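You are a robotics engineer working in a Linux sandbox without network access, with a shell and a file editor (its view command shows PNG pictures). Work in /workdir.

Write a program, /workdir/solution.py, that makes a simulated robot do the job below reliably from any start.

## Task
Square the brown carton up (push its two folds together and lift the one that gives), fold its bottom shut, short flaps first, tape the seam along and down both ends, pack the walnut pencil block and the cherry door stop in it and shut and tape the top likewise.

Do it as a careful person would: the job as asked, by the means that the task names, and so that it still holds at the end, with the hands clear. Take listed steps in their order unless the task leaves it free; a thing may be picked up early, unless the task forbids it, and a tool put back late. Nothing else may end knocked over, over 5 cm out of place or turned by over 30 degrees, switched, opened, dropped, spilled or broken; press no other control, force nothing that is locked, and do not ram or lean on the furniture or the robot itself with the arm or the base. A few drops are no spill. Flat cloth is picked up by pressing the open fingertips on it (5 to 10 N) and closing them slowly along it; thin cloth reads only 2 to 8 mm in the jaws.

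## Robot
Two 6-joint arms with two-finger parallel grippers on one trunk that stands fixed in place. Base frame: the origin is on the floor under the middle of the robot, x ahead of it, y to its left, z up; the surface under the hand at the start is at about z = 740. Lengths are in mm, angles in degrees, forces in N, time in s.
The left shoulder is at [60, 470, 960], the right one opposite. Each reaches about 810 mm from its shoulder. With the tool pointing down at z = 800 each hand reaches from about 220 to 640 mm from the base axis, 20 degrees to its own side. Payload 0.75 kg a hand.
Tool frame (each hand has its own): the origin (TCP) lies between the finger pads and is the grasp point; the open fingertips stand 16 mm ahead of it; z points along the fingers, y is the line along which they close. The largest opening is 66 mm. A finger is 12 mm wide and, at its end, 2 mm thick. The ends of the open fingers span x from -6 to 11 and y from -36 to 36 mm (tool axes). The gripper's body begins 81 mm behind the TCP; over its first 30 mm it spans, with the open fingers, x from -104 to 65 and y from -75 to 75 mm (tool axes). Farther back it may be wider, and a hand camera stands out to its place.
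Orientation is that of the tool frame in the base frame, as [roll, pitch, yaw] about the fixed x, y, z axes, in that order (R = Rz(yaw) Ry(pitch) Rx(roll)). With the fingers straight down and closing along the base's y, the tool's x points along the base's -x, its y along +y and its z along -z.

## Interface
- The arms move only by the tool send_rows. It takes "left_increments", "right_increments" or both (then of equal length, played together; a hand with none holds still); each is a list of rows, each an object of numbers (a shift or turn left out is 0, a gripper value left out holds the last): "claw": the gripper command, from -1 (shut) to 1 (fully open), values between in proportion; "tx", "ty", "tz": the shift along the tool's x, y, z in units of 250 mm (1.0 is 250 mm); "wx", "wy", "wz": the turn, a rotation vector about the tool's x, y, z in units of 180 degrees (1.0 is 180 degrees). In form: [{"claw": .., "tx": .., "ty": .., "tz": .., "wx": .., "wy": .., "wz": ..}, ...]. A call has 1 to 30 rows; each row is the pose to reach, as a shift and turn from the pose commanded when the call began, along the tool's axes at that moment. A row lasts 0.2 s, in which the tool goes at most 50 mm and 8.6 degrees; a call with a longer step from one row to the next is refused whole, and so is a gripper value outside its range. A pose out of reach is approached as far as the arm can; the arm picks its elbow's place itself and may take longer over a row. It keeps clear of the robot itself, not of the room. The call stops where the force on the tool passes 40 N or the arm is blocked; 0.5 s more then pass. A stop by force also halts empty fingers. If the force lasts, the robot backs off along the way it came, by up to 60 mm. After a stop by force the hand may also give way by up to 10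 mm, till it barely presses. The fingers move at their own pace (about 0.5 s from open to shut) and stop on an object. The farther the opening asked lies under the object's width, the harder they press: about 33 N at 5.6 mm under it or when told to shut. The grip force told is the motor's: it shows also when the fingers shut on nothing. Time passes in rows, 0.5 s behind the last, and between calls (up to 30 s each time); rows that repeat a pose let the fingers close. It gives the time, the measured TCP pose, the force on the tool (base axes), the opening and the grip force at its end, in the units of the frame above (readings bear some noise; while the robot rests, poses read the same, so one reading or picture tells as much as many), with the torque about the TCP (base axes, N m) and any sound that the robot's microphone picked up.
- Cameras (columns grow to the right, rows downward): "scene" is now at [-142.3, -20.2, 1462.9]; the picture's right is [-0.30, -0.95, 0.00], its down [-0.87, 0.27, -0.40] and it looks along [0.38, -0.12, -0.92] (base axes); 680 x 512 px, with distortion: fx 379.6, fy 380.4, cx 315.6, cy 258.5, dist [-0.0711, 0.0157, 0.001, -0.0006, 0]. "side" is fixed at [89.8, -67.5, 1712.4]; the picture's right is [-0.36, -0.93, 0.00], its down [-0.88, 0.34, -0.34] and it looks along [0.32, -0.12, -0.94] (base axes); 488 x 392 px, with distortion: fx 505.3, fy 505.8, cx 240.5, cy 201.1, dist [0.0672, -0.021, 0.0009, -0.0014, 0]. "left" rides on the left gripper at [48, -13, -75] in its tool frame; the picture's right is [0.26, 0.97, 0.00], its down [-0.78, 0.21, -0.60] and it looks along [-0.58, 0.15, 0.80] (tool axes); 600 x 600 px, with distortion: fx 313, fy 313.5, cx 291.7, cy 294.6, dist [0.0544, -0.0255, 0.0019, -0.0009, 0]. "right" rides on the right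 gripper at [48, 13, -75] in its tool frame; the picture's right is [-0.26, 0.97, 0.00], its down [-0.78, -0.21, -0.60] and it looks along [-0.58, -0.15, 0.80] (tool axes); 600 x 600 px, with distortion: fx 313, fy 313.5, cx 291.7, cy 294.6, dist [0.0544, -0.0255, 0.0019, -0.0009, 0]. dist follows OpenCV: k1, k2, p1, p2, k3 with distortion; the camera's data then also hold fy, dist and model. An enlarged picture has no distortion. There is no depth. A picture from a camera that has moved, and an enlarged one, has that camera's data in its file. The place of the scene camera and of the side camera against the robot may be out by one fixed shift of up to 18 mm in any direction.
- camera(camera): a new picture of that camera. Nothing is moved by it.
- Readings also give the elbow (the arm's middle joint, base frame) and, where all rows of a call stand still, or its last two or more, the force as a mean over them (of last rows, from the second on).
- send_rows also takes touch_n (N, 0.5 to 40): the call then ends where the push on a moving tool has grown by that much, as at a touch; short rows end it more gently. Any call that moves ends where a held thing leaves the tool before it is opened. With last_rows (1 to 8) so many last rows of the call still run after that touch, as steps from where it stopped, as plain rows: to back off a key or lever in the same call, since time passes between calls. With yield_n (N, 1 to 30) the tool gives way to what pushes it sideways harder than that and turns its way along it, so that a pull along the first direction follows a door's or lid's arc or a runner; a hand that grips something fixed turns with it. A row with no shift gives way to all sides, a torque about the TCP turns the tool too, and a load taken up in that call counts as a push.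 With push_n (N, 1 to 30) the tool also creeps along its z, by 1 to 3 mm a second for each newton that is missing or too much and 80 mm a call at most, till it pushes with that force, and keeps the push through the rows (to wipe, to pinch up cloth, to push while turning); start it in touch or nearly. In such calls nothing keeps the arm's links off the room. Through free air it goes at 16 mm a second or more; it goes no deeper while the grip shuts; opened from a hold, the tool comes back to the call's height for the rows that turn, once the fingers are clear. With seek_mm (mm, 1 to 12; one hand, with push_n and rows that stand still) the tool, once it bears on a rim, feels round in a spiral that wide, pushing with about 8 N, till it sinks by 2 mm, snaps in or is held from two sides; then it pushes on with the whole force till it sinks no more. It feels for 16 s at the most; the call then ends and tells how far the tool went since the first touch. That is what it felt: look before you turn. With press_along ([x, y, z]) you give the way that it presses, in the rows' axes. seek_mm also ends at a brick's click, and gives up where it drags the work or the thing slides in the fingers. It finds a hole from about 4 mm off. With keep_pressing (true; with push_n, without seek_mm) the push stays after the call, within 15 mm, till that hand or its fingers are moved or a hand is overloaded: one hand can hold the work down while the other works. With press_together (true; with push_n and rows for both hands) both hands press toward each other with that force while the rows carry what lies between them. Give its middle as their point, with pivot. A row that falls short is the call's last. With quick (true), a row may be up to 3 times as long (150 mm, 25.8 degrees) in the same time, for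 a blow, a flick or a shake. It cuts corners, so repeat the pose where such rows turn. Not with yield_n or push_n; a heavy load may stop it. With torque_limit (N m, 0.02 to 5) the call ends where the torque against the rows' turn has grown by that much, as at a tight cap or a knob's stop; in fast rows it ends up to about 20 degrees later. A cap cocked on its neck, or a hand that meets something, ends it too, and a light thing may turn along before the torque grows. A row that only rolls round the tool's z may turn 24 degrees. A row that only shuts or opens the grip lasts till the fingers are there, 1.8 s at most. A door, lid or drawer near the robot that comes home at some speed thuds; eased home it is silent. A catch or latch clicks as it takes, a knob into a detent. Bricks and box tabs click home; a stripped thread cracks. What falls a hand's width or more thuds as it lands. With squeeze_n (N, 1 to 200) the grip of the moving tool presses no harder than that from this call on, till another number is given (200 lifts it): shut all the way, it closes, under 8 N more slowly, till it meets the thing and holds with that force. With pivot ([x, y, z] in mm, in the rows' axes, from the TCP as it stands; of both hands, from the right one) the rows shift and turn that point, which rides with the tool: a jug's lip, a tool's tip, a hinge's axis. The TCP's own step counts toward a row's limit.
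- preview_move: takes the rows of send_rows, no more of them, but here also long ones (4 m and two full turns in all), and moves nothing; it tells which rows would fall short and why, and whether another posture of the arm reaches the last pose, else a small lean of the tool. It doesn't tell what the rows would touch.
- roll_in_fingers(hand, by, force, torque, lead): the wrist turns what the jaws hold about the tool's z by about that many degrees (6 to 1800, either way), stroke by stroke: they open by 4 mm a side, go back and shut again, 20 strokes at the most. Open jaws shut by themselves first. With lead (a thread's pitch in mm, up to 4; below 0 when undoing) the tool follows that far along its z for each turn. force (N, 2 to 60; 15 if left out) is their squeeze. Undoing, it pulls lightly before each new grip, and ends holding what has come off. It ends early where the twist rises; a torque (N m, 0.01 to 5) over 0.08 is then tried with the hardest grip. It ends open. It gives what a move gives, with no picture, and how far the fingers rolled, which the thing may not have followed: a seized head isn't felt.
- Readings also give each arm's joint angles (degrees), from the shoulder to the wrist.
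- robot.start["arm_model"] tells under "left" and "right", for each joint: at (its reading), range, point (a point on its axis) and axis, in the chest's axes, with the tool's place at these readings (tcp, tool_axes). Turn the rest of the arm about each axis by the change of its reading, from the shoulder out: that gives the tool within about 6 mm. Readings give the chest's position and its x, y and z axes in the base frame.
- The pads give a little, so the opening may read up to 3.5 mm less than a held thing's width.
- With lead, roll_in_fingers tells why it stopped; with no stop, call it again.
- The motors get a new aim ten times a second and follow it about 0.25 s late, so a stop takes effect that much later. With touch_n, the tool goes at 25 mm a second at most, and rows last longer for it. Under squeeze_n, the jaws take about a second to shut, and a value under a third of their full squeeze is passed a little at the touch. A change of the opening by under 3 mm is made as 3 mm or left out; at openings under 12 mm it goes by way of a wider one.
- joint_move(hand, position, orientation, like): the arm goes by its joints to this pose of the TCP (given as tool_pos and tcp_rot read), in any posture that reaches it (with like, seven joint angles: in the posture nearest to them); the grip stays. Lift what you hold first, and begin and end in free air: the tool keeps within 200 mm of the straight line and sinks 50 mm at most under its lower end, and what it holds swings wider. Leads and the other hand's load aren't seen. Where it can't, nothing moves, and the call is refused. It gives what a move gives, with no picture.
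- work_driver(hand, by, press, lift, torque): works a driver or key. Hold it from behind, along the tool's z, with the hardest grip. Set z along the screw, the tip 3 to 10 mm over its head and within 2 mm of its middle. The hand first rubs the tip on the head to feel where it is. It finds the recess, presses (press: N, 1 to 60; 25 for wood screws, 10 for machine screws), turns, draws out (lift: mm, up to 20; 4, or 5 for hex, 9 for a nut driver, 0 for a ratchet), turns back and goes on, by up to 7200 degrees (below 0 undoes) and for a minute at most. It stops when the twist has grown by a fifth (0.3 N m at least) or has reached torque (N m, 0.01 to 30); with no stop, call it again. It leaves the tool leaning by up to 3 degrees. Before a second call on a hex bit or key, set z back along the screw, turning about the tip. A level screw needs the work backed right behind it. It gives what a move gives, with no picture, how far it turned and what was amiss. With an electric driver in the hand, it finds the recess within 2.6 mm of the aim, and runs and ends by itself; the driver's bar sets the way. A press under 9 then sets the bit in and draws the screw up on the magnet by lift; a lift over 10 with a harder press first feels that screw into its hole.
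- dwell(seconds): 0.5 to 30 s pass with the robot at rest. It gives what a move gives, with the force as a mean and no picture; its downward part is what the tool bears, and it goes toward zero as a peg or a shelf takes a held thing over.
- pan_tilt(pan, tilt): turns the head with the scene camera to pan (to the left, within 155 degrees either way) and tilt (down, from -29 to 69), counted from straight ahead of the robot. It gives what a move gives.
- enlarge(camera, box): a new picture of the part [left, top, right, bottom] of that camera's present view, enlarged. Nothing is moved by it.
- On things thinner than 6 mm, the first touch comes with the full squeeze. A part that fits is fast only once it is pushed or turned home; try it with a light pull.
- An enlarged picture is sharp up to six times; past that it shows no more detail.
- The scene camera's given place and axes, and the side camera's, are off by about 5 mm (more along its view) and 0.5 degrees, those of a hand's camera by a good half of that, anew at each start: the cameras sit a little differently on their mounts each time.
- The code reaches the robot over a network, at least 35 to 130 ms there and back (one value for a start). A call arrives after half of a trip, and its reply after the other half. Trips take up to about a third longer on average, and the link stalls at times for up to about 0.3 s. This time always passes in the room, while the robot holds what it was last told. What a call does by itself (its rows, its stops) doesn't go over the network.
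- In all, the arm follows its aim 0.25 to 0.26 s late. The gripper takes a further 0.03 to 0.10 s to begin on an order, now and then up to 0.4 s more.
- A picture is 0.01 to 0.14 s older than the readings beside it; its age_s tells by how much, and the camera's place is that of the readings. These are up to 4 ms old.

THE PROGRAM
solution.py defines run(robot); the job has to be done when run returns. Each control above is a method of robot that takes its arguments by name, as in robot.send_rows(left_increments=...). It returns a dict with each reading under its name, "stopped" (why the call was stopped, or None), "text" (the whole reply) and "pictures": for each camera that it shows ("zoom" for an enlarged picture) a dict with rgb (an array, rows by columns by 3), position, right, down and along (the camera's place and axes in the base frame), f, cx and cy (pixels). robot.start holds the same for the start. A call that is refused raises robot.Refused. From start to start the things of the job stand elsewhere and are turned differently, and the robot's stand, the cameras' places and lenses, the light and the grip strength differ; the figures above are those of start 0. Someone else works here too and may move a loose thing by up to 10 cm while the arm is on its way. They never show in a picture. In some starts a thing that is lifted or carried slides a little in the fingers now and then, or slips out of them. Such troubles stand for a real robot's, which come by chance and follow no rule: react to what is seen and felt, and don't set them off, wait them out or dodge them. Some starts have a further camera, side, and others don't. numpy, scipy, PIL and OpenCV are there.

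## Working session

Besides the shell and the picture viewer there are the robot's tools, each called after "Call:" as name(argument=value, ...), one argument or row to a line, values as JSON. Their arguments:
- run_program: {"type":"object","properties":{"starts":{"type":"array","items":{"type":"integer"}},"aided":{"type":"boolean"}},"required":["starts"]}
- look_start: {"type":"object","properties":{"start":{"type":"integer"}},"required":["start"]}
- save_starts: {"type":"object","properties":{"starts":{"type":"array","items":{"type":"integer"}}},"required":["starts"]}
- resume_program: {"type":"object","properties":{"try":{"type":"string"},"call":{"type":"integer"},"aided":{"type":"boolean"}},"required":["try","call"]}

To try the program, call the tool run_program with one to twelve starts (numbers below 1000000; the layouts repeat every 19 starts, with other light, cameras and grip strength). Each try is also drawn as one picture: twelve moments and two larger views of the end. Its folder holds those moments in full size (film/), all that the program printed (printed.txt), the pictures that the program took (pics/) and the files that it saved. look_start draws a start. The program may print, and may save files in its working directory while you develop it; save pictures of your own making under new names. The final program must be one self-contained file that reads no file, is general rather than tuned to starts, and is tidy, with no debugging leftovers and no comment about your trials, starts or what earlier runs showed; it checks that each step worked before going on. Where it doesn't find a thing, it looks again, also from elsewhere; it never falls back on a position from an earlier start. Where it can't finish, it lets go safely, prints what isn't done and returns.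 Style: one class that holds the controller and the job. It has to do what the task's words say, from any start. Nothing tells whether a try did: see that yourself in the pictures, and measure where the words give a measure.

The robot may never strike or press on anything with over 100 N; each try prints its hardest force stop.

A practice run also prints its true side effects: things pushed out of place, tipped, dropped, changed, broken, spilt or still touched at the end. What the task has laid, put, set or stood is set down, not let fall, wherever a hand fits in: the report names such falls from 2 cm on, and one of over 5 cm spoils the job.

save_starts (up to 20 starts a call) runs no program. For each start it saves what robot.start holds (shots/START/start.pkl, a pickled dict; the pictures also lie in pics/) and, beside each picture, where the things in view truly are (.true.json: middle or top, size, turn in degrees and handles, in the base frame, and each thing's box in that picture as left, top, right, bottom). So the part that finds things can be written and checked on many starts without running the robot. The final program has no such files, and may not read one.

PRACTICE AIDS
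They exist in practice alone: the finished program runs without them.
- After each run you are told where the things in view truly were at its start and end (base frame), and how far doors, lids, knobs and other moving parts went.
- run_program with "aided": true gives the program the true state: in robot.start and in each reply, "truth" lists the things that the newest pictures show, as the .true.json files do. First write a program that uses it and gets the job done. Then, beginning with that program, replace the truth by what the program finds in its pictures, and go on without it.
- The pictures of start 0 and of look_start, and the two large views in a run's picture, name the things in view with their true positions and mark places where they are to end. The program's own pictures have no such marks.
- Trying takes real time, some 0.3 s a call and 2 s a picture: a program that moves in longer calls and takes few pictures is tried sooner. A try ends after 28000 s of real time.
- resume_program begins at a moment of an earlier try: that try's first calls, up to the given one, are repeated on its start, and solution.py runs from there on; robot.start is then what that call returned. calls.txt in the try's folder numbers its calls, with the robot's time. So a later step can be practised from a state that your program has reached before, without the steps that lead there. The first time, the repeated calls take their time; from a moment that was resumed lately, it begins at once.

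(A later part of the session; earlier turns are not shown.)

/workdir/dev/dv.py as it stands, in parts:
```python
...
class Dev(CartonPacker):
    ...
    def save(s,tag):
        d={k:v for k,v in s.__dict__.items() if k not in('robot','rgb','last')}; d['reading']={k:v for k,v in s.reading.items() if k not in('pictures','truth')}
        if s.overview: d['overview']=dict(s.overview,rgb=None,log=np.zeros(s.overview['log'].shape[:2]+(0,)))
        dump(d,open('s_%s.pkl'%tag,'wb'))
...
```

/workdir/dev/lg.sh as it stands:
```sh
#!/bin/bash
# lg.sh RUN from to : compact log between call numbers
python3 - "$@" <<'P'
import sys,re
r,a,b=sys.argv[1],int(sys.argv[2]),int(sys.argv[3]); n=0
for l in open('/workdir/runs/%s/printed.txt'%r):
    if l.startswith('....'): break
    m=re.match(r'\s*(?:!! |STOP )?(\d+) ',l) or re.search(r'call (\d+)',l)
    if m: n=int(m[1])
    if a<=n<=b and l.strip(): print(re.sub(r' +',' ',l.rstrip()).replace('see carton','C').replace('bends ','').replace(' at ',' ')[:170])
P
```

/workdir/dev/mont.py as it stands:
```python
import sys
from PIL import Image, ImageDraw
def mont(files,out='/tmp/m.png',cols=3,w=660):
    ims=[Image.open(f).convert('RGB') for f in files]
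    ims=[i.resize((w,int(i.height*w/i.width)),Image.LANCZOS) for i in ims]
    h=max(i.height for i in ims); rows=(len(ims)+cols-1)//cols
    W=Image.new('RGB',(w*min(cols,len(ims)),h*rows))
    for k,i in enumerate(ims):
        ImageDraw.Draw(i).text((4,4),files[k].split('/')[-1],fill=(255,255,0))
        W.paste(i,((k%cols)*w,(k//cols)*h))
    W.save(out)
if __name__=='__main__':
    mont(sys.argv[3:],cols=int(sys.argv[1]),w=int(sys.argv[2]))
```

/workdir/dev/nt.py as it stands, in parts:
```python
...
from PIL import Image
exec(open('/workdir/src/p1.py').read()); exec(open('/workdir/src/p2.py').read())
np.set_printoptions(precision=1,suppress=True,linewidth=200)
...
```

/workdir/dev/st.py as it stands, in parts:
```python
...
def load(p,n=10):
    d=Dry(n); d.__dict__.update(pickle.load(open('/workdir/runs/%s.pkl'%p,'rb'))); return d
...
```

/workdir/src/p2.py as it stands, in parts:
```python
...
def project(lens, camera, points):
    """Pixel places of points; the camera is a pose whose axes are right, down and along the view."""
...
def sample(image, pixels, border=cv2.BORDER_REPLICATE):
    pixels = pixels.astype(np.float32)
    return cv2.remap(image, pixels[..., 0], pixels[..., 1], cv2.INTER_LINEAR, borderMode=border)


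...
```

```bash
cd /workdir; dev/lg.sh 091_start111 745 830; echo; dev/lg.sh 091_start111 140 160; echo ======; grep -n '!!' runs/091_start124/printed.txt | head -20; ls runs/091_start124 | head -50 | tr '\n' ' '
```

```text
 750 C 0.79 [399,-151,793] yaw 88 [87,90,90,90,90,0,0,-1,-1] true [88,90,90,90,90,0,0,0,0] err [-1,8,2] [0,8,1]
== 12_0 pack call 750 t 1574 cpu 118
 751 C 0.80 [399,-151,793] yaw 88 [87,90,90,90,90,0,-1,0,-1] true [88,?,?,?,?,?,?,0,0] err [-1,8,2]
 752 see door stop 0.85 [408,79,757] yaw -91 err [0,8,0] 0 tilt 0/0
 755 see door stop 0.01 FAIL [407,78,757] yaw -90 err [49,-29,0] -1 tilt 0/0
!! 756 12_0 the door stop is no longer where it was pack:1840 hand_over:1753 pick:1570 [88,90,90,90,90,0,0,?,0]
== 12_0 pack call 759 t 1593 cpu 120
 760 C 0.80 [399,-151,793] yaw 88 [87,90,90,90,90,0,-1,0,-1] true [88,90,90,90,90,0,0,0,0] err [-2,8,2] [0,8,1]
 761 see door stop 0.04 FAIL [398,77,757] yaw -91 err [40,-30,0] -2 tilt 0/0
 762 search door stop 0.95 [358,116,757] yaw -89 err [0,9,0] 0 tilt 0/0
 763 see door stop 0.89 [357,115,757] yaw -89 err [-1,8,0] 0 tilt 0/0
 768 see door stop 0.84 [357,115,757] yaw -89 err [-1,8,0] 0 tilt 0/0
 779 heard: thud
 782 see door stop 0.00 FAIL [271,22,757] yaw -119 err [-164,-82,753] 52 tilt 0/164
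 783 search door stop FAIL
 783 search door stop FAIL
 784 see door stop 0.01 FAIL [271,22,757] yaw -119 err [-164,-82,753] 52 tilt 0/164
 787 see door stop 0.00 FAIL [271,22,757] yaw -119 err [-164,-82,753] 52 tilt 0/164
 788 search door stop FAIL
 788 search door stop FAIL
 789 see door stop 0.00 FAIL [271,22,757] yaw -119 err [-164,-82,753] 52 tilt 0/164
 792 see door stop 0.01 FAIL [268,16,757] yaw -118 err [-167,-88,753] 53 tilt 0/164
 793 search door stop FAIL
 793 search door stop FAIL
 794 see door stop 0.01 FAIL [268,16,757] yaw -118 err [-167,-88,753] 53 tilt 0/164
!! 797 12_0 the door stop is not to be seen pack:1837 find:1033 [?,?,?,?,?,?,?,?,?]
== 12_0 pack call 801 t 1669 cpu 132
 802 C 0.79 [399,-151,793] yaw 88 [87,90,90,90,90,0,-1,-1,-1] true [88,?,?,?,?,?,?,0,0] err [-2,8,2] [0,8,1]
 803 see door stop 0.00 FAIL [270,24,757] yaw -120 err [-165,-80,753] 51 tilt 0/164
 804 search door stop FAIL
 804 search door stop FAIL
 805 see door stop 0.01 FAIL [271,21,757] yaw -119 err [-164,-83,753] 52 tilt 0/164
 808 see door stop 0.00 FAIL [268,25,757] yaw -121 err [-167,-79,753] 50 tilt 0/164
 809 search door stop FAIL
 809 search door stop FAIL
 810 see door stop 0.00 FAIL [271,22,757] yaw -119 err [-164,-82,753] 52 tilt 0/164
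 813 see door stop 0.00 FAIL [268,16,757] yaw -118 err [-167,-88,753] 53 tilt 0/164
 814 search door stop FAIL
 814 search door stop FAIL
 815 see door stop 0.01 FAIL [268,19,757] yaw -119 err [-167,-85,753] 52 tilt 0/164
!! 818 12_0 the door stop is not to be seen pack:1837 find:1033 [?,?,?,?,?,?,?,?,?]
== 12_0 pack call 822 t 1710 cpu 141
 823 C 0.79 [399,-151,793] yaw 88 [87,90,90,90,90,0,-1,-1,0] true [88,?,?,?,?,?,?,0,0] err [-2,8,2] [0,8,1]
 824 see door stop 0.01 FAIL [270,24,757] yaw -120 err [-165,-80,753] 51 tilt 0/164
 825 search door stop FAIL
 825 search door stop FAIL
 826 see door stop 0.01 FAIL [269,20,757] yaw -119 err [-166,-84,753] 52 tilt 0/164
 829 see door stop 0.00 FAIL [271,22,757] yaw -119 err [-164,-82,753] 52 tilt 0/164
 830 search door stop FAIL
 830 search door stop FAIL

 148 C 0.18 FAIL [378,-289,763] yaw -96 [15,0,1,0,1,0,0,0,0] true [2,0,0,0,0,0,0,0,?] err [24,40,16] [-20,40,17]
STOP 155 stopped in row 2 (right hand): the force on the tool passed its limit 49 N (the readings are from after the stop); the commanded pose is now the measured one
!! 156 4_0 a move was stopped: stopped in row 2 (right hand): the force on the tool passed its limit pop_open:1205 move:2012 move:768 [2,0,0,0,0,0,0,0,?]
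======
73:!! 340 7_3 the tape gun has slipped out of the hand take_gun:1593 nudge:771 move:2012 [89,86,87,90,90,2,6,0,0]
87:!! 376 7_3 the right hand missed its hold take_gun:1591 pick:1573 grasp:800 [89,90,90,90,90,0,4,0,?]
94:!! 396 7_2 a hand found nothing to press on shut_long_flaps:1528 press:790 [89,53,53,88,88,0,1,0,0]
101:!! 414 7_2 a hand found nothing to press on shut_long_flaps:1528 press:790 [89,53,53,88,88,0,1,0,0]
106:!! 340 7_3 the tape gun has slipped out of the hand take_gun:1593 nudge:771 move:2012 [89,86,87,90,90,2,6,0,0]
107:!! 376 7_3 the right hand missed its hold take_gun:1591 pick:1573 grasp:800 [89,90,90,90,90,0,4,0,?]
108:!! 396 7_2 a hand found nothing to press on shut_long_flaps:1528 press:790 [89,53,53,88,88,0,1,0,0]
109:!! 414 7_2 a hand found nothing to press on shut_long_flaps:1528 press:790 [89,53,53,88,88,0,1,0,0]
calls.txt fail0340.jpg fail0376.jpg fail0396.jpg fail0414.jpg film film.png k0232.pkl k0246.pkl k0258.pkl k0266.pkl k0273.pkl k0278.pkl k0285.pkl k0286.pkl k0294.pkl k0302.pkl k0312.pkl k0320.pkl k0346.pkl k0347.pkl k0348.pkl k0354.pkl k0365.pkl k0383.pkl k0384.pkl k0385.pkl k0401.pkl k0402.pkl k0403.pkl pics printed.txt q0366.pkl s_0_0.pkl s_1_0.pkl s_2_0.pkl s_3_0.pkl s_4_0.pkl s_4_1.pkl s_5_0.pkl s_6_0.pkl s_6_1.pkl s_7_0.pkl s_7_0b.pkl s_7_0c.pkl s_7_0d.pkl s_7_1.pkl s_7_1b.pkl s_7_1c.pkl s_7_1d.pkl 
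```

```bash
cd /workdir; sed -n 764,784p runs/091_start111/calls.txt | cut -c1-200; ls runs/091_start111/pics | awk -F_ '$1>=755 && $1<=790' | tr '\n' ' '; echo; dev/lg.sh 091_start124 376 400; sed -n 386,397p runs/091_start124/calls.txt | cut -c1-200; cat dev/dv.py
```

```text
764 1601.6 s send_rows
765 1602.4 s send_rows
766 1603.2 s send_rows
767 1604.0 s send_rows
768 1604.2 s enlarge
769 1606.1 s send_rows
770 1606.9 s send_rows
771 1607.7 s send_rows
772 1608.5 s send_rows
773 1610.0 s send_rows
774 1611.6 s send_rows
775 1615.5 s send_rows
776 1616.3 s send_rows
777 1617.1 s send_rows
778 1619.2 s send_rows
779 1620.3 s send_rows
780 1622.7 s send_rows
781 1629.4 s send_rows
782 1629.5 s enlarge
783 1629.8 s camera
784 1632.5 s enlarge
755_zoom.json 755_zoom.png 756_right.json 756_right.png 757_zoom.json 757_zoom.png 766_zoom.json 766_zoom.png 767_zoom.json 767_zoom.png 769_right.json 769_right.png 771_zoom.json 771_zoom.png 777_zoom.json 777_zoom.png 781_zoom.json 781_zoom.png 790_zoom.json 790_zoom.png 
!! 376 7_3 the right hand missed its hold take_gun:1591 pick:1573 grasp:800 [89,90,90,90,90,0,4,0,?]
== 7_0 fold_near_flap call 382 t 880 cpu 69
 383 C 0.78 [395,-145,867] yaw -92 [89,51,54,84,87,2,0,1,0] true [89,53,53,88,88,0,?,0,?] err [4,1,1] [5,0,1]
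== 7_1 fold_far_flap call 383 t 880 cpu 71
 384 C 0.78 [395,-145,867] yaw -92 [89,51,54,81,87,2,0,1,0] true [89,?,?,88,88,?,?,0,?] err [5,1,1] [5,0,1]
== 7_2 shut_long_flaps call 384 t 880 cpu 73
 385 C 0.78 [395,-145,867] yaw -92 [89,45,54,84,87,1,0,1,0] true [89,?,?,88,88,?,?,0,?] err [5,1,1] [5,0,1]
!! 396 7_2 a hand found nothing to press on shut_long_flaps:1528 press:790 [89,53,53,88,88,0,1,0,0]
== 7_0 fold_near_flap call 400 t 916 cpu 75
386 892.6 s send_rows
387 893.4 s send_rows
388 894.2 s send_rows
389 895.0 s send_rows
390 897.8 s send_rows
391 899.0 s send_rows
392 900.8 s send_rows
393 902.4 s send_rows
394 904.0 s send_rows
395 905.6 s send_rows
396 905.7 s camera
397 906.9 s send_rows


import pickle, base64, traceback, time
from PIL import Image
np.set_printoptions(precision=1,suppress=True,linewidth=220)
TRUE={'carton':'brown carton','pencil block':'walnut pencil block','door stop':'cherry door stop','tape gun':'red tape gun','leaflet':'carton leaflet'}
FL=['brown carton left wall']+['brown carton %s %s flap'%(w,e) for e in('bottom','top') for w in('front','back','left','right')]
def ii(v): return str(np.rint(np.asarray(v,float)).astype(int).tolist()).replace(' ','')
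class Pk(pickle.Pickler):
    def reducer_override(s,o):
        return (str,('fn',)) if o is shaded_wood else NotImplemented
def dump(o,f): Pk(f).dump(o); f.close()
class Dev(CartonPacker):
    def __init__(s,robot):
        s.n=0; s.truth={}; s.at=(0,0); s.rgb=None; s.k=0
        super().__init__(robot)
        if STATE:
            s.__dict__.update(pickle.loads(base64.b64decode(STATE))); s.at=AT or s.at
    def call(s,control,**a):
        s.n+=1; old=s.sounds; r=super().call(control,**a)
        if s.sounds!=old and old[-30:]!=s.sounds[-30:]: print('   ',s.n,s.sounds[len(old):][:80])
        for o in r.get('truth') or []: s.truth[o['name']]=dict(o,n=s.n)
        if control in('camera','enlarge'): s.rgb=r['pictures']['zoom' if control=='enlarge' else a['camera']]['rgb']
        if r.get('stopped'): print('STOP',s.n,r['stopped'])
        return r
    def view(s,*a,**k):
        v=super().view(*a,**k); v['rgb']=s.rgb; return v
    def overlay(s,v,th,name):
        im=v['rgb'].copy(); p=probe(v,lambda x,_:(th,s.camera_pose(v)),np.zeros(1),np.ones((1,1)))
        if p:
            for uv,t,h in zip(p['pixels'],p['along'],polish([p],np.zeros(1),1.5)[2]):
                a,b=[tuple(((uv+k*t)*16).astype(int).tolist()) for k in(-2,2)]; cv2.line(im,a,b,(0,255,255) if h>.3 else (255,0,255),1,cv2.LINE_AA,4)
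        cv2.putText(im,name,(5,20),0,.6,(255,255,0),2); Image.fromarray(im).save('v%s.jpg'%name,quality=88)
    def fitted(s,views,thing,spread):
        r=super().fitted(views,thing,spread); s.last=(views,)+r; return r
    def err(s,th):
        T=s.truth; name=th['name']; t=T.get(TRUE[name])
        if name=='carton':
            P=part_poses(th); e=[P[k][0]-T['brown carton %s wall'%w]['centre'] for k,w in((1,'back'),(2,'left'),(3,'right')) if T.get('brown carton %s wall'%w,{}).get('n',-9)>=s.n-2]
            return 'at %s yaw %d bends %s true %s err %s'%(ii(middle_of(th)),heading(th['pose'][1][:,0]),ii(th['bends']),s.angles(),' '.join(map(ii,e[-2:])))
        return 'at %s yaw %d'%(ii(th['pose'][0]),heading(th['pose'][1][:,0]))+(' err %s %d tilt %d/%d'%(ii(th['pose'][0]-t['centre']),wrap(heading(th['pose'][1][:,0])-t['yaw'],180),math.degrees(math.acos(np.clip(th['pose'][1][2,2],-1,1))),t['tilt']) if t and t['n']>=s.n-2 else '')
    def brief(s):
        if not WATCH: return s.angles()
        return ' '.join('%s y%d t%d'%(ii(t['centre']),t['yaw'],t.get('tilt',0)) for w in WATCH for t in [s.truth.get(TRUE.get(w,w))] if t and t['n']>=s.n)
    def angles(s): return '['+','.join(str(round(s.truth[k]['now'])) if k in s.truth and s.truth[k]['n']>=s.n-2 else '?' for k in FL)+']'
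    def see(s,name,*a,**k):
        guess=s.things[name]; ok=super().see(name,*a,**k); views,th,m=s.last
        if KEEP and (k.get('flaps',0)>5 or not ok): dump(dict(views=[dict(v,log=None) for v in views],guess=guess,k=k,errors=s.errors,true=s.angles()),open('k%04d.pkl'%s.n,'wb'))
        print('  %d see %s %.2f%s'%(s.n,name,m,'' if ok else ' FAIL'),s.err(th))
        for v in views: s.overlay(v,th,'%04d%s'%(s.n,v['camera'][0]))
        return ok
    def search(s,guesses,reach,turns,view,**k):
        ok=super().search(guesses,reach,turns,view,**k); name=guesses[0]['name']
        print('  %d search %s %s'%(s.n,name,'%.2f '%s.fitted([view],s.things[name],s.slack(s.things[name],.1,.1,.1,.1))[1]+s.err(s.things[name]) if ok else 'FAIL'))
        if view['camera']!='scene' or not ok:
            dump(dict(views=[dict(view,log=None)],guesses=guesses,errors=s.errors,things=s.things),open('q%04d.pkl'%s.n,'wb')); s.overlay(view,s.things[name] if ok else guesses[0],'%04d%s'%(s.n,view['camera'][0]))
        return ok
    def see_gun(s,*a):
        F=s.fitted; best=[]
        def fitted(*b): r=F(*b); best.append((b[0],)+r); return r
        s.fitted=fitted
        try: super().see_gun(*a)
        finally:
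            del s.fitted; s.last=max(best,key=lambda b:b[2])
            th=s.last[1]; print('  %d held %.2f'%(s.n,s.last[2]),s.err(th),'in tool',ii(s.held['right'][1][0]),ii(turn_of(s.held['right'][1][1])),'pivot %d'%s.gun_pivot(),'across %d'%compose(invert(s.held['right'][1]),(PADS,np.eye(3)))[0][2],'dip %d'%math.degrees(math.asin(-th['pose'][1][2,0])),'roller',ii(compose(th['pose'],(ROLLER,np.eye(3)))[0]))
            for v in s.last[0]: s.overlay(v,th,'%04d%s'%(s.n,v['camera'][0]))
    def shows_tape(s,view,line,across):
        ok=super().shows_tape(view,line,across); px=project(view['lens'],s.camera_pose(view),line+np.outer((-9,9,-50,50),across)[:,None]); y=sample(view['log'],px)[...,2]
        print('  %d tape %s %s %s'%(s.n,view['camera'],ok,ii(100*(np.percentile(y,[10,90],axis=1).T-np.median(y[2:])).ravel()))); im=view['rgb'].copy()
        for q in px.reshape(-1,2): cv2.circle(im,tuple(np.rint(q).astype(int).tolist()),1,(0,0,255),-1)
        Image.fromarray(im).save('t%04d%s.jpg'%(s.n,view['camera'][0]),quality=88); return ok
    def calibrate(s,c):
        super().calibrate(c); print('  cal',s.errors[:15],s.errors[15:30],s.errors[30:]); print('  ',s.err(s.things['carton']))
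    def follow(s,tracks,push=None,opening=None):
        super().follow(tracks,push,opening)
        if s.step_name in TRACE and sys._getframe(1).f_code.co_name not in('settle',)+(() if 'travel' in PEEK else ('travel',)):
            f=sys._getframe(1)
            while f.f_code.co_name in('move','nudge','bear','grip','relax','press','grasp'): f=f.f_back
            if f.f_code.co_name in QUIET: return
            if GUN and s.holds('right')=='tape gun':
                h=s.held['right']
                try: s.see_gun('right','scene')
                except RuntimeError: pass
                s.held['right']=h
            if PEEK and f.f_code.co_name in PEEK:
                s.call('enlarge',camera='scene',box=BOX); Image.fromarray(s.rgb).save('p%04d.jpg'%s.n,quality=88)
            print('    %d %s:%d'%(s.n,f.f_code.co_name,f.f_lineno-f.f_code.co_firstlineno),*['%s%s o%s F%s w%.1f'%(h[0].upper(),ii(s.tip(h,s.pose(h))),ii(s.overshoot(h)),ii(s.reading[h+'_ft_force']),s.width(h)) for h in tracks],s.brief() if PEEK and f.f_code.co_name in PEEK else '')
    def move(s,step=12,push=None,opening=None,**ways):
        if sys._getframe(1).f_code.co_name in SPLIT and all(isinstance(w,list) for w in ways.values()):
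            for k in range(max(map(len,ways.values()))):
                super().move(step,push,opening,**{h:w[k] for h,w in ways.items()})
        else: super().move(step,push,opening,**ways)
    def save(s,tag):
        d={k:v for k,v in s.__dict__.items() if k not in('robot','rgb','last')}; d['reading']={k:v for k,v in s.reading.items() if k not in('pictures','truth')}
        if s.overview: d['overview']=dict(s.overview,rgb=None,log=np.zeros(s.overview['log'].shape[:2]+(0,)))
        dump(d,open('s_%s.pkl'%tag,'wb'))
    def go(s):
        fails=0
        for i,(words,*steps) in enumerate(s.plan()):
            for attempt in range(ATTEMPTS):
                try:
                    for j,step in enumerate(steps):
                        if (i,j)<s.at: continue
                        s.at=(i,j); s.step_name=getattr(step,'func',step).__name__; s.save('%d_%d%s'%(i,j,'abcd'[attempt].strip('a'))); print('== %d_%d %s call %d t %.0f cpu %.0f'%(i,j,s.step_name,s.n,s.reading['clock'],time.process_time()))
                        if (i,j)>=UNTIL: return
                        step()
                    break
                except (RuntimeError,s.robot.Refused) as e:
                    s.call('camera',camera='scene'); Image.fromarray(s.rgb).save('fail%04d.jpg'%s.n); fails+=1
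                    s.log.append('!! %d %d_%d %s %s %s'%(s.n,i,j,str(e)[:90],' '.join('%s:%d'%(t.name,t.lineno) for t in traceback.extract_tb(e.__traceback__)[1:4]),s.angles())); print(s.log[-1])
                    s.at=(i,0); s.save('fail%d'%s.n)
                    if fails>FAILS: return
                    s.step_name='back_off'; s.back_off()
            else: return
        s.at=(99,0); s.save('end')
    def inspect(s,*hands):
        for h in hands:
            f=mouth(s.things['carton']); m=middle_of(s.things['carton']); out=f[h]['out']; R=pointing(heading(-out),30)
            s.travel(h,tip_at(m+(LONG+70)*out+75*UP,R),FULL_OPENING,False); s.call('camera',camera=h); Image.fromarray(s.rgb).save('wall%04d.jpg'%s.n,quality=90); s.park(h)
    def report(s):
        print('\n'*3+'.'*1300); print(*s.log,sep='\n'); print('== end at',s.at,'call',s.n,'t %.0f'%s.reading['clock'])
import sys
def run(robot):
    d=Dev(robot); d.log=[]
    try: d.go(); d.inspect(*INSPECT)
    except Exception: d.log.append(traceback.format_exc()[-700:])
    d.report()
```

```bash
cd /workdir; ls runs/091_start111/v07[6-9]*.jpg runs/091_start111/fail07*.jpg; python3 dev/mont.py 3 600 runs/091_start111/v0768s.jpg runs/091_start111/v0782s.jpg runs/091_start111/fail0797.jpg runs/091_start124/v0385s.jpg runs/091_start124/fail0396.jpg runs/091_start124/fail0376.jpg; grep -n 'TABLE' src/p1.py
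```

```text
runs/091_start111/fail0756.jpg
runs/091_start111/fail0797.jpg
runs/091_start111/v0760s.jpg
runs/091_start111/v0761s.jpg
runs/091_start111/v0763s.jpg
runs/091_start111/v0768s.jpg
runs/091_start111/v0782s.jpg
runs/091_start111/v0783s.jpg
runs/091_start111/v0784s.jpg
runs/091_start111/v0787s.jpg
runs/091_start111/v0788s.jpg
runs/091_start111/v0789s.jpg
runs/091_start111/v0792s.jpg
runs/091_start111/v0793s.jpg
runs/091_start111/v0794s.jpg
23:TABLE = 740.
148:TABLE_TOP = block((150, 1200), (-1200, 1200), (TABLE - 200, TABLE))
```

View /tmp/m.png

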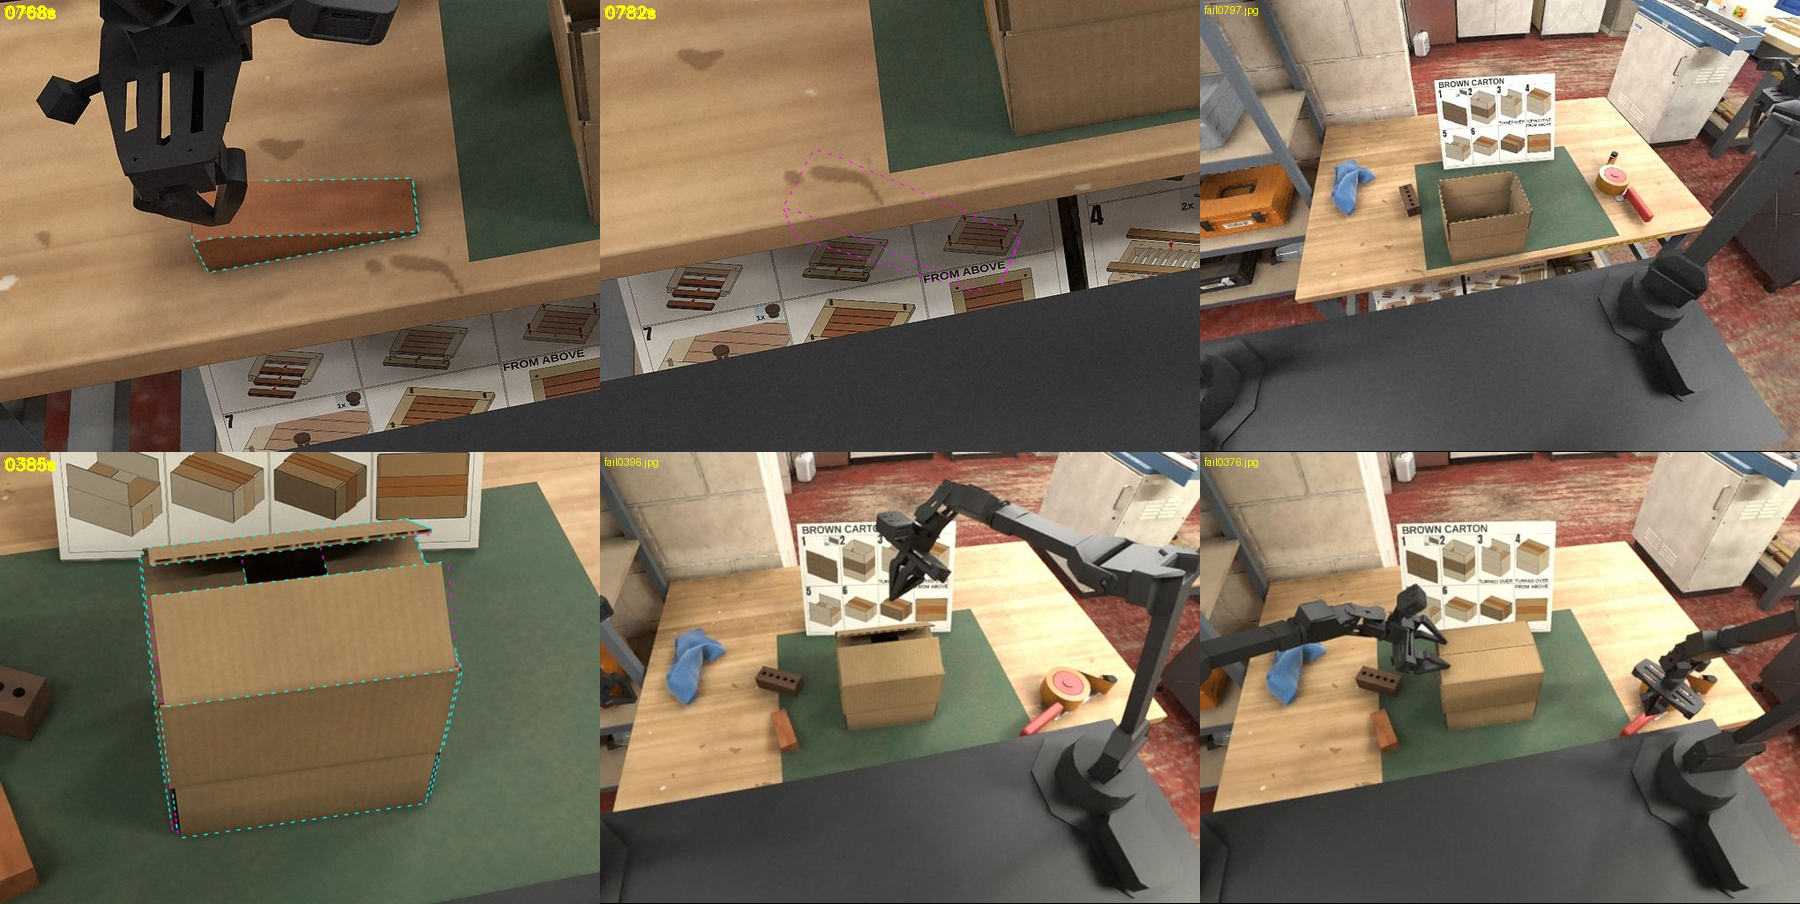

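```bash
cd /workdir; cat dev/st.py | head -30; python3 - <<'P'
import pickle,json,glob,numpy as np
np.set_printoptions(precision=1,suppress=True,linewidth=200)
for f in ('s_fail376','s_7_0c','s_fail396','s_fail340'):
    d=pickle.load(open('runs/091_start124/%s.pkl'%f,'rb')); r=d['reading']
    print(f,d['n'],r['right_joint angles'],d['goal']['right'],r['right_tool_pos'],d['sent']['right'][0]); print(r['text'][:300].replace('\n',' | '))
t=json.load(open(sorted(glob.glob('shots/200/pics/*scene*.true.json'))[0]))
print([ (o['name']) for o in (t if isinstance(t,list) else t.get('things',t))])
P
ls shots | tr '\n' ' '; sed -n 1,60p src/p1.py
```

```text
exec(open('/workdir/dev/dr.py').read().split("CART=0; LIM=5")[0]); CART=0; LIM=5
def load(p,n=10):
    d=Dry(n); d.__dict__.update(pickle.load(open('/workdir/runs/%s.pkl'%p,'rb'))); return d
def why(d,hand,way,spared=(),opening=None):
    Q=[d.joints_for(hand,p) for p in way]
    if any(q is None for q in Q): return 'far'
    t=d.tracks({hand:way[:1]+way},35)
    if not t: return 'no track leeway %d jump %d'%(min(map(leeway,Q)),np.abs(np.diff(Q,axis=0)).max())
    t=np.array(t[hand]); m=np.minimum(t-JOINT_RANGE[0],JOINT_RANGE[1]-t).min(0)
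    return 'lee %s room %d'%(ii(m),d.clearances(hand,t,d.obstacles(hand,spared),opening).min())
s_fail376 376 [-7.7, -6.2, 0.0, 153.8, 2.2, 36.2, 59.1] [ -7.3   3.7 155.    2.1  25.   59.7] [233.9, -489.0, 812.3] [ 196.9 -483.3  757.9]
clock: 858.2 | left_tool_pos: [392.2, -48.2, 934.0] | left_tcp_rot: [177.7, 54.2, 82.4] | left_ft_force: [0.9, -1.2, 24.7] | left_mean force: [0.64, -0.51, 24.88] | left_moment: [-0.15, 0.14, -0.01] | left_gripper_width: 65.5 | left_finger_force: 0.2 | left_joint angles: [45.9, 35.2, 0.0, 78.3, 62.1, 43.7, -89.2] | l
s_7_0c 382 [-28.6, -12.5, 0.0, 101.1, 7.1, 87.3, -28.0] [-27.5 -12.4 112.4   4.4  79.3 -26.7] [341.8, -595.3, 1075.2] [ 328.4 -592.4 1014.7]
clock: 879.5 | left_tool_pos: [316.3, 339.0, 1011.1] | left_tcp_rot: [179.8, 18.0, 136.8] | left_ft_force: [2.8, -1.1, -0.7] | left_moment: [-0.04, -0.08, 0.02] | left_gripper_width: 65.5 | left_finger_force: 0.1 | left_joint angles: [22.9, -23.6, 0.0, 124.7, 6.8, 62.1, -22.6] | left_elbow: [0.0, 494.9, 1258.9] | rig
s_fail396 396 [25.1, 20.6, 0.0, 72.2, 35.8, 87.7, -87.9] [ 25.1  19.3  78.3  37.4  84.1 -89. ] [427.9, -169.1, 1043.3] [ 412.3 -164.6  989.8]
clock: 905.6 | left_tool_pos: [315.2, 340.1, 1011.0] | left_tcp_rot: [179.8, 17.9, 136.9] | left_ft_force: [0.5, -0.9, -0.8] | left_moment: [0.03, 0.02, 0.0] | left_gripper_width: 65.5 | left_finger_force: 0.1 | left_joint angles: [22.8, -23.8, 0.0, 124.9, 6.7, 62.2, -22.6] | left_elbow: [-1.1, 496.2, 1259.0] | right
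s_fail340 340 [-9.3, -7.9, 0.0, 102.7, 1.3, 89.0, -6.7] [ -9.3  -7.9 102.7   1.3  89.   -6.7] [360.2, -514.5, 1040.9] [ 360.2 -514.5 1040.9]
clock: 786.7 | left_tool_pos: [395.2, -51.3, 937.1] | left_tcp_rot: [177.9, 54.6, 82.2] | left_ft_force: [-0.3, 0.2, 4.1] | left_moment: [-0.07, -0.06, 0.02] | left_gripper_width: 65.5 | left_finger_force: 0.1 | left_joint angles: [45.7, 36.0, 0.0, 76.5, 61.8, 44.7, -88.7] | left_elbow: [217.1, 309.1, 1167.8] | right
['brown carton', 'walnut pencil block', 'brown carton inside', 'cherry door stop', 'brown carton back top flap', 'brown carton back wall', 'red tape gun', 'brown carton left bottom flap', 'brown carton left wall', 'brown carton back bottom flap', 'brown carton front bottom flap', 'brown carton front top flap', 'brown carton left top flap', 'carton leaflet']
0 1 10 11 12 13 14 15 16 17 18 2 200 201 202 203 204 205 206 207 208 209 210 211 212 213 214 215 216 217 218 219 220 221 222 223 224 225 226 227 228 229 230 231 232 233 234 235 236 237 238 239 3 4 5 6 7 8 9 """Set up a flat carton, tape its bottom, pack two wooden things, then shut and tape its top.

Lengths are in mm and angles in degrees. A pose is a pair (position, rotation matrix) in the base frame.
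The arms' readings are off by some degrees, so the arms and cameras are first calibrated on the flat
carton. From then on every step is planned from shape models that are fitted to the pictures.
"""
import functools
import itertools
import math
import re

import cv2
import numpy as np
from scipy.linalg import block_diag
from scipy.ndimage import gaussian_filter1d, maximum_filter1d
from scipy.spatial import ConvexHull
from scipy.spatial.transform import Rotation

# ---------------------------------------------------------------- geometry

AHEAD, LEFT, UP = np.eye(3)
LEVEL = np.array([1., 1., 0.])
TABLE = 740.


def sin(angle):
    return math.sin(math.radians(angle))


def cos(angle):
    return math.cos(math.radians(angle))


def wrap(angle, period=360):
    return (angle + period / 2) % period - period / 2


def norm(v):
    return np.linalg.norm(v, axis=-1)


def unit(v):
    return np.asarray(v, float) / norm(v)


def ramp(value, zero, one):
    return np.clip((value - zero) / (one - zero), 0, 1)


def spin(vector):
    """The rotation matrix of a rotation vector."""
    return cv2.Rodrigues(np.radians(np.asarray(vector, float)))[0]


def turn_of(R):
    """The rotation vector of a rotation matrix."""
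    return np.degrees(Rotation.from_matrix(R).as_rotvec())


def heading(v):
```

```bash
cd /workdir; cat > dev/te.py <<'P'
import pickle,json,glob,sys
exec(open('/workdir/src/p1.py').read()+open('/workdir/src/p2.py').read())
from PIL import Image
tiles=[]
for n in range(19):
    s=pickle.load(open('shots/%d/start.pkl'%n,'rb')); p=s['pictures']['scene']
    U,_,V=np.linalg.svd(np.column_stack([p['right'],p['down'],p['along']])); cam=(np.array(p['position']),U@V)
    lens=(p['f'],p.get('fy',p['f']),p['cx'],p['cy'],*p.get('dist',[0]*4)[:4])
    xs=np.arange(800,140,-4.); ys=np.arange(620,-900,-4.)
    G=np.stack(np.meshgrid(xs,ys,[740.],indexing='ij'),-1)[:,:,0]
    im=sample(p['rgb'],project(lens,cam,G),cv2.BORDER_CONSTANT).copy()
    for x in (200,250,300): im[int((800-x)/4),::6]=(0,255,255)
    im[::6,155]=(0,255,255)
    T={o['name']:o for o in json.load(open(glob.glob('shots/%d/pics/*scene*.true.json'%n)[0]))}
    l=T.get('carton leaflet'); 
    cv2.putText(im,str(n),(3,15),0,.6,(255,255,0),2); tiles.append(im)
    print(n,l and (np.round(l['centre']).tolist(),round(l['yaw'])),[ (np.round(T[k]['centre'][:2]).tolist(),round(T[k]['yaw'])) for k in ('brown carton','red tape gun','cherry door stop','walnut pencil block') if k in T])
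tiles.append(tiles[0]*0)
Image.fromarray(np.vstack([np.hstack(tiles[i:i+4]) for i in range(0,20,4)])).save('/tmp/m.png')
P
python3 dev/te.py
```

```text
Traceback (most recent call last):
  File "/workdir/dev/te.py", line 14, in <module>
    T={o['name']:o for o in json.load(open(glob.glob('shots/%d/pics/*scene*.true.json'%n)[0]))}
       ~^^^^^^^^
TypeError: string indices must be integers, not 'str'
```

View /tmp/m.png

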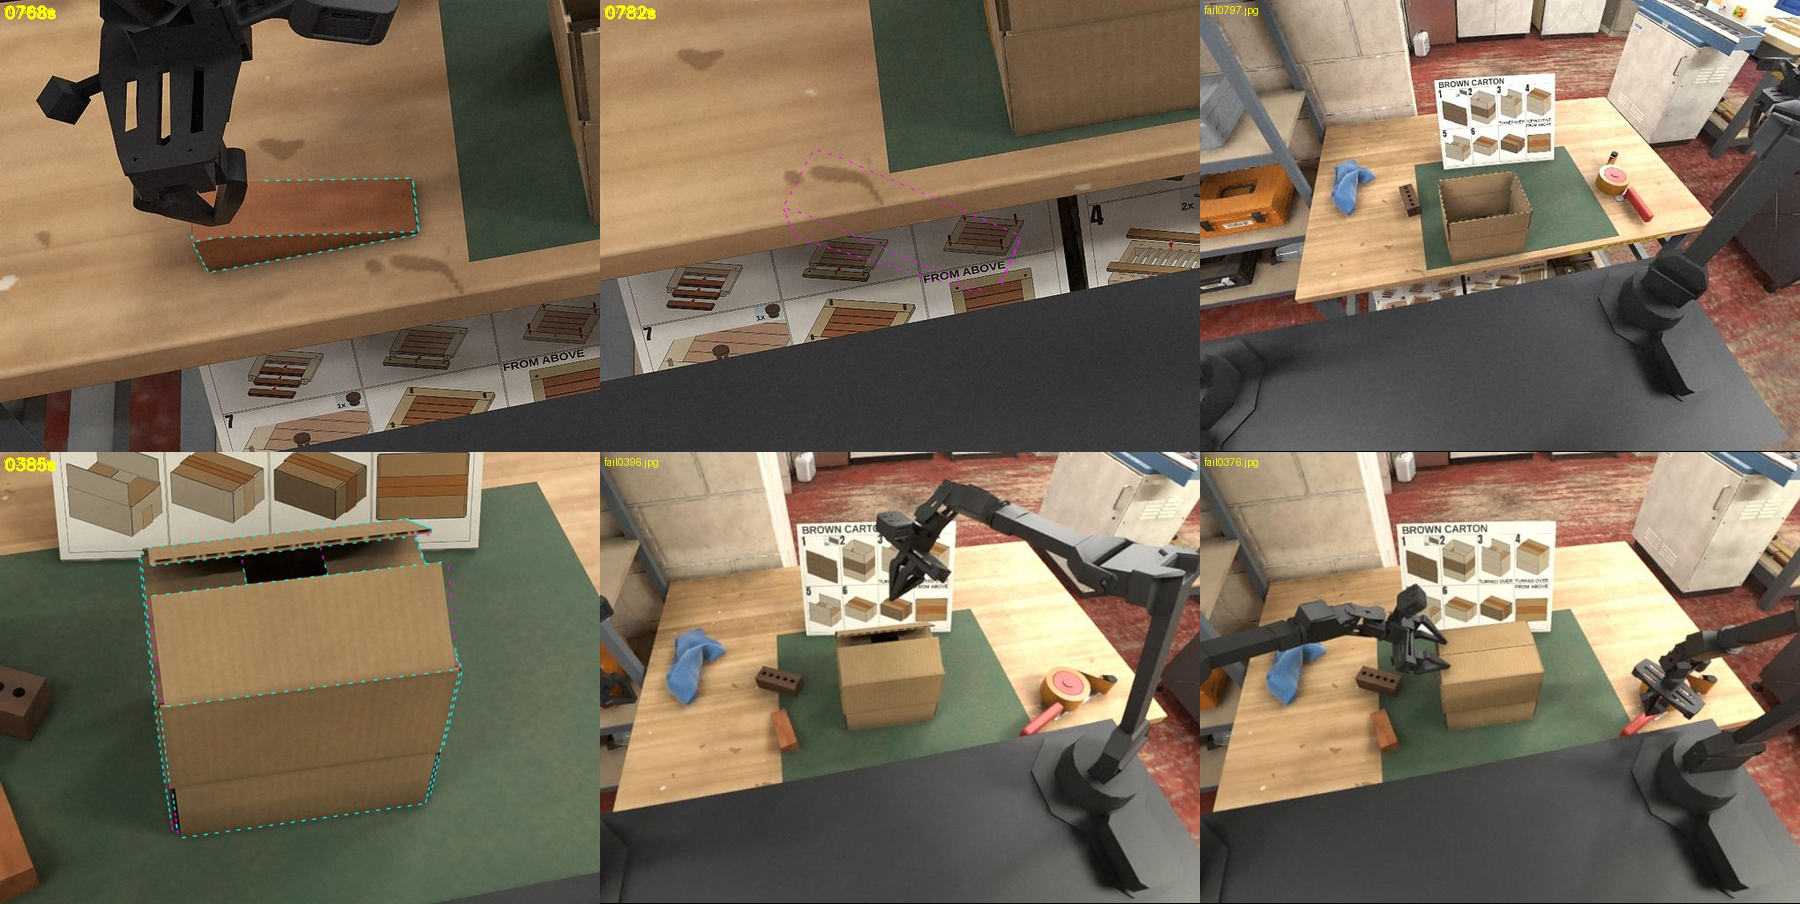

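```bash
cd /workdir; sed -i "s/%n)\[0\]))}/%n)[0]))['things']}/" dev/te.py; python3 dev/te.py
```

```text
0 ([645.0, -280.0, 873.0], -90) [([345.0, -280.0], -90), ([365.0, -630.0], 0), ([293.0, 77.0], -125), ([436.0, 89.0], 95)]
1 ([760.0, -299.0, 873.0], -89) [([377.0, -370.0], -54), ([491.0, -648.0], -12), ([350.0, 52.0], 126), ([551.0, 74.0], 132)]
2 None [([369.0, -103.0], -67), ([395.0, -408.0], -20), ([298.0, 239.0], 174), ([475.0, 256.0], 136)]
3 ([702.0, -127.0, 873.0], -106) [([434.0, -149.0], -112), ([437.0, -577.0], 21), ([318.0, 141.0], -94), ([444.0, 143.0], -122)]
4 ([695.0, -230.0, 873.0], -90) [([391.0, -243.0], -88), ([415.0, -580.0], 0), ([304.0, 158.0], -165), ([467.0, 45.0], -92)]
5 ([702.0, -95.0, 873.0], -93) [([339.0, 231.0], 16), ([469.0, 221.0], -94)]
6 None [([383.0, -276.0], -82), ([436.0, -621.0], 5), ([387.0, 123.0], 87), ([554.0, -10.0], -149)]
7 ([704.0, -151.0, 873.0], -101) [([461.0, -126.0], -114), ([315.0, 141.0], -133), ([488.0, 200.0], 41)]
8 None [([433.0, -178.0], -96), ([377.0, 154.0], -57), ([540.0, 187.0], -60)]
9 None [([478.0, -9.0], -113), ([430.0, 298.0], -73), ([533.0, 277.0], 61)]
10 ([714.0, -190.0, 873.0], -99) [([396.0, -148.0], -96), ([428.0, -499.0], -1), ([347.0, 109.0], 14), ([483.0, 112.0], 60)]
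11 None [([343.0, -165.0], -82), ([378.0, 283.0], -92), ([503.0, 279.0], 158)]
12 None [([418.0, -196.0], -77), ([493.0, -542.0], 20), ([403.0, 97.0], -24), ([548.0, 84.0], -54)]
13 ([750.0, -56.0, 873.0], -98) [([426.0, -46.0], -87), ([457.0, -419.0], -5), ([388.0, 235.0], -28), ([554.0, 272.0], 1)]
14 ([645.0, -130.0, 873.0], -90) [([345.0, -130.0], -90), ([365.0, -480.0], 0), ([293.0, 263.0], 162), ([415.0, 200.0], -90)]
15 ([745.0, -130.0, 873.0], -90) [([445.0, -130.0], -90), ([465.0, -480.0], 0), ([381.0, 168.0], 78), ([553.0, 168.0], -99)]
16 None [([408.0, 71.0], -91), ([579.0, 45.0], 11)]
17 ([760.0, -169.0, 873.0], -87) [([473.0, -161.0], -96), ([446.0, -501.0], -15), ([387.0, 183.0], -175), ([560.0, 239.0], 33)]
18 ([695.0, -230.0, 873.0], -90) [([405.0, -165.0], -94), ([415.0, -580.0], 0), ([310.0, 54.0], 175), ([480.0, 151.0], -35)]
```

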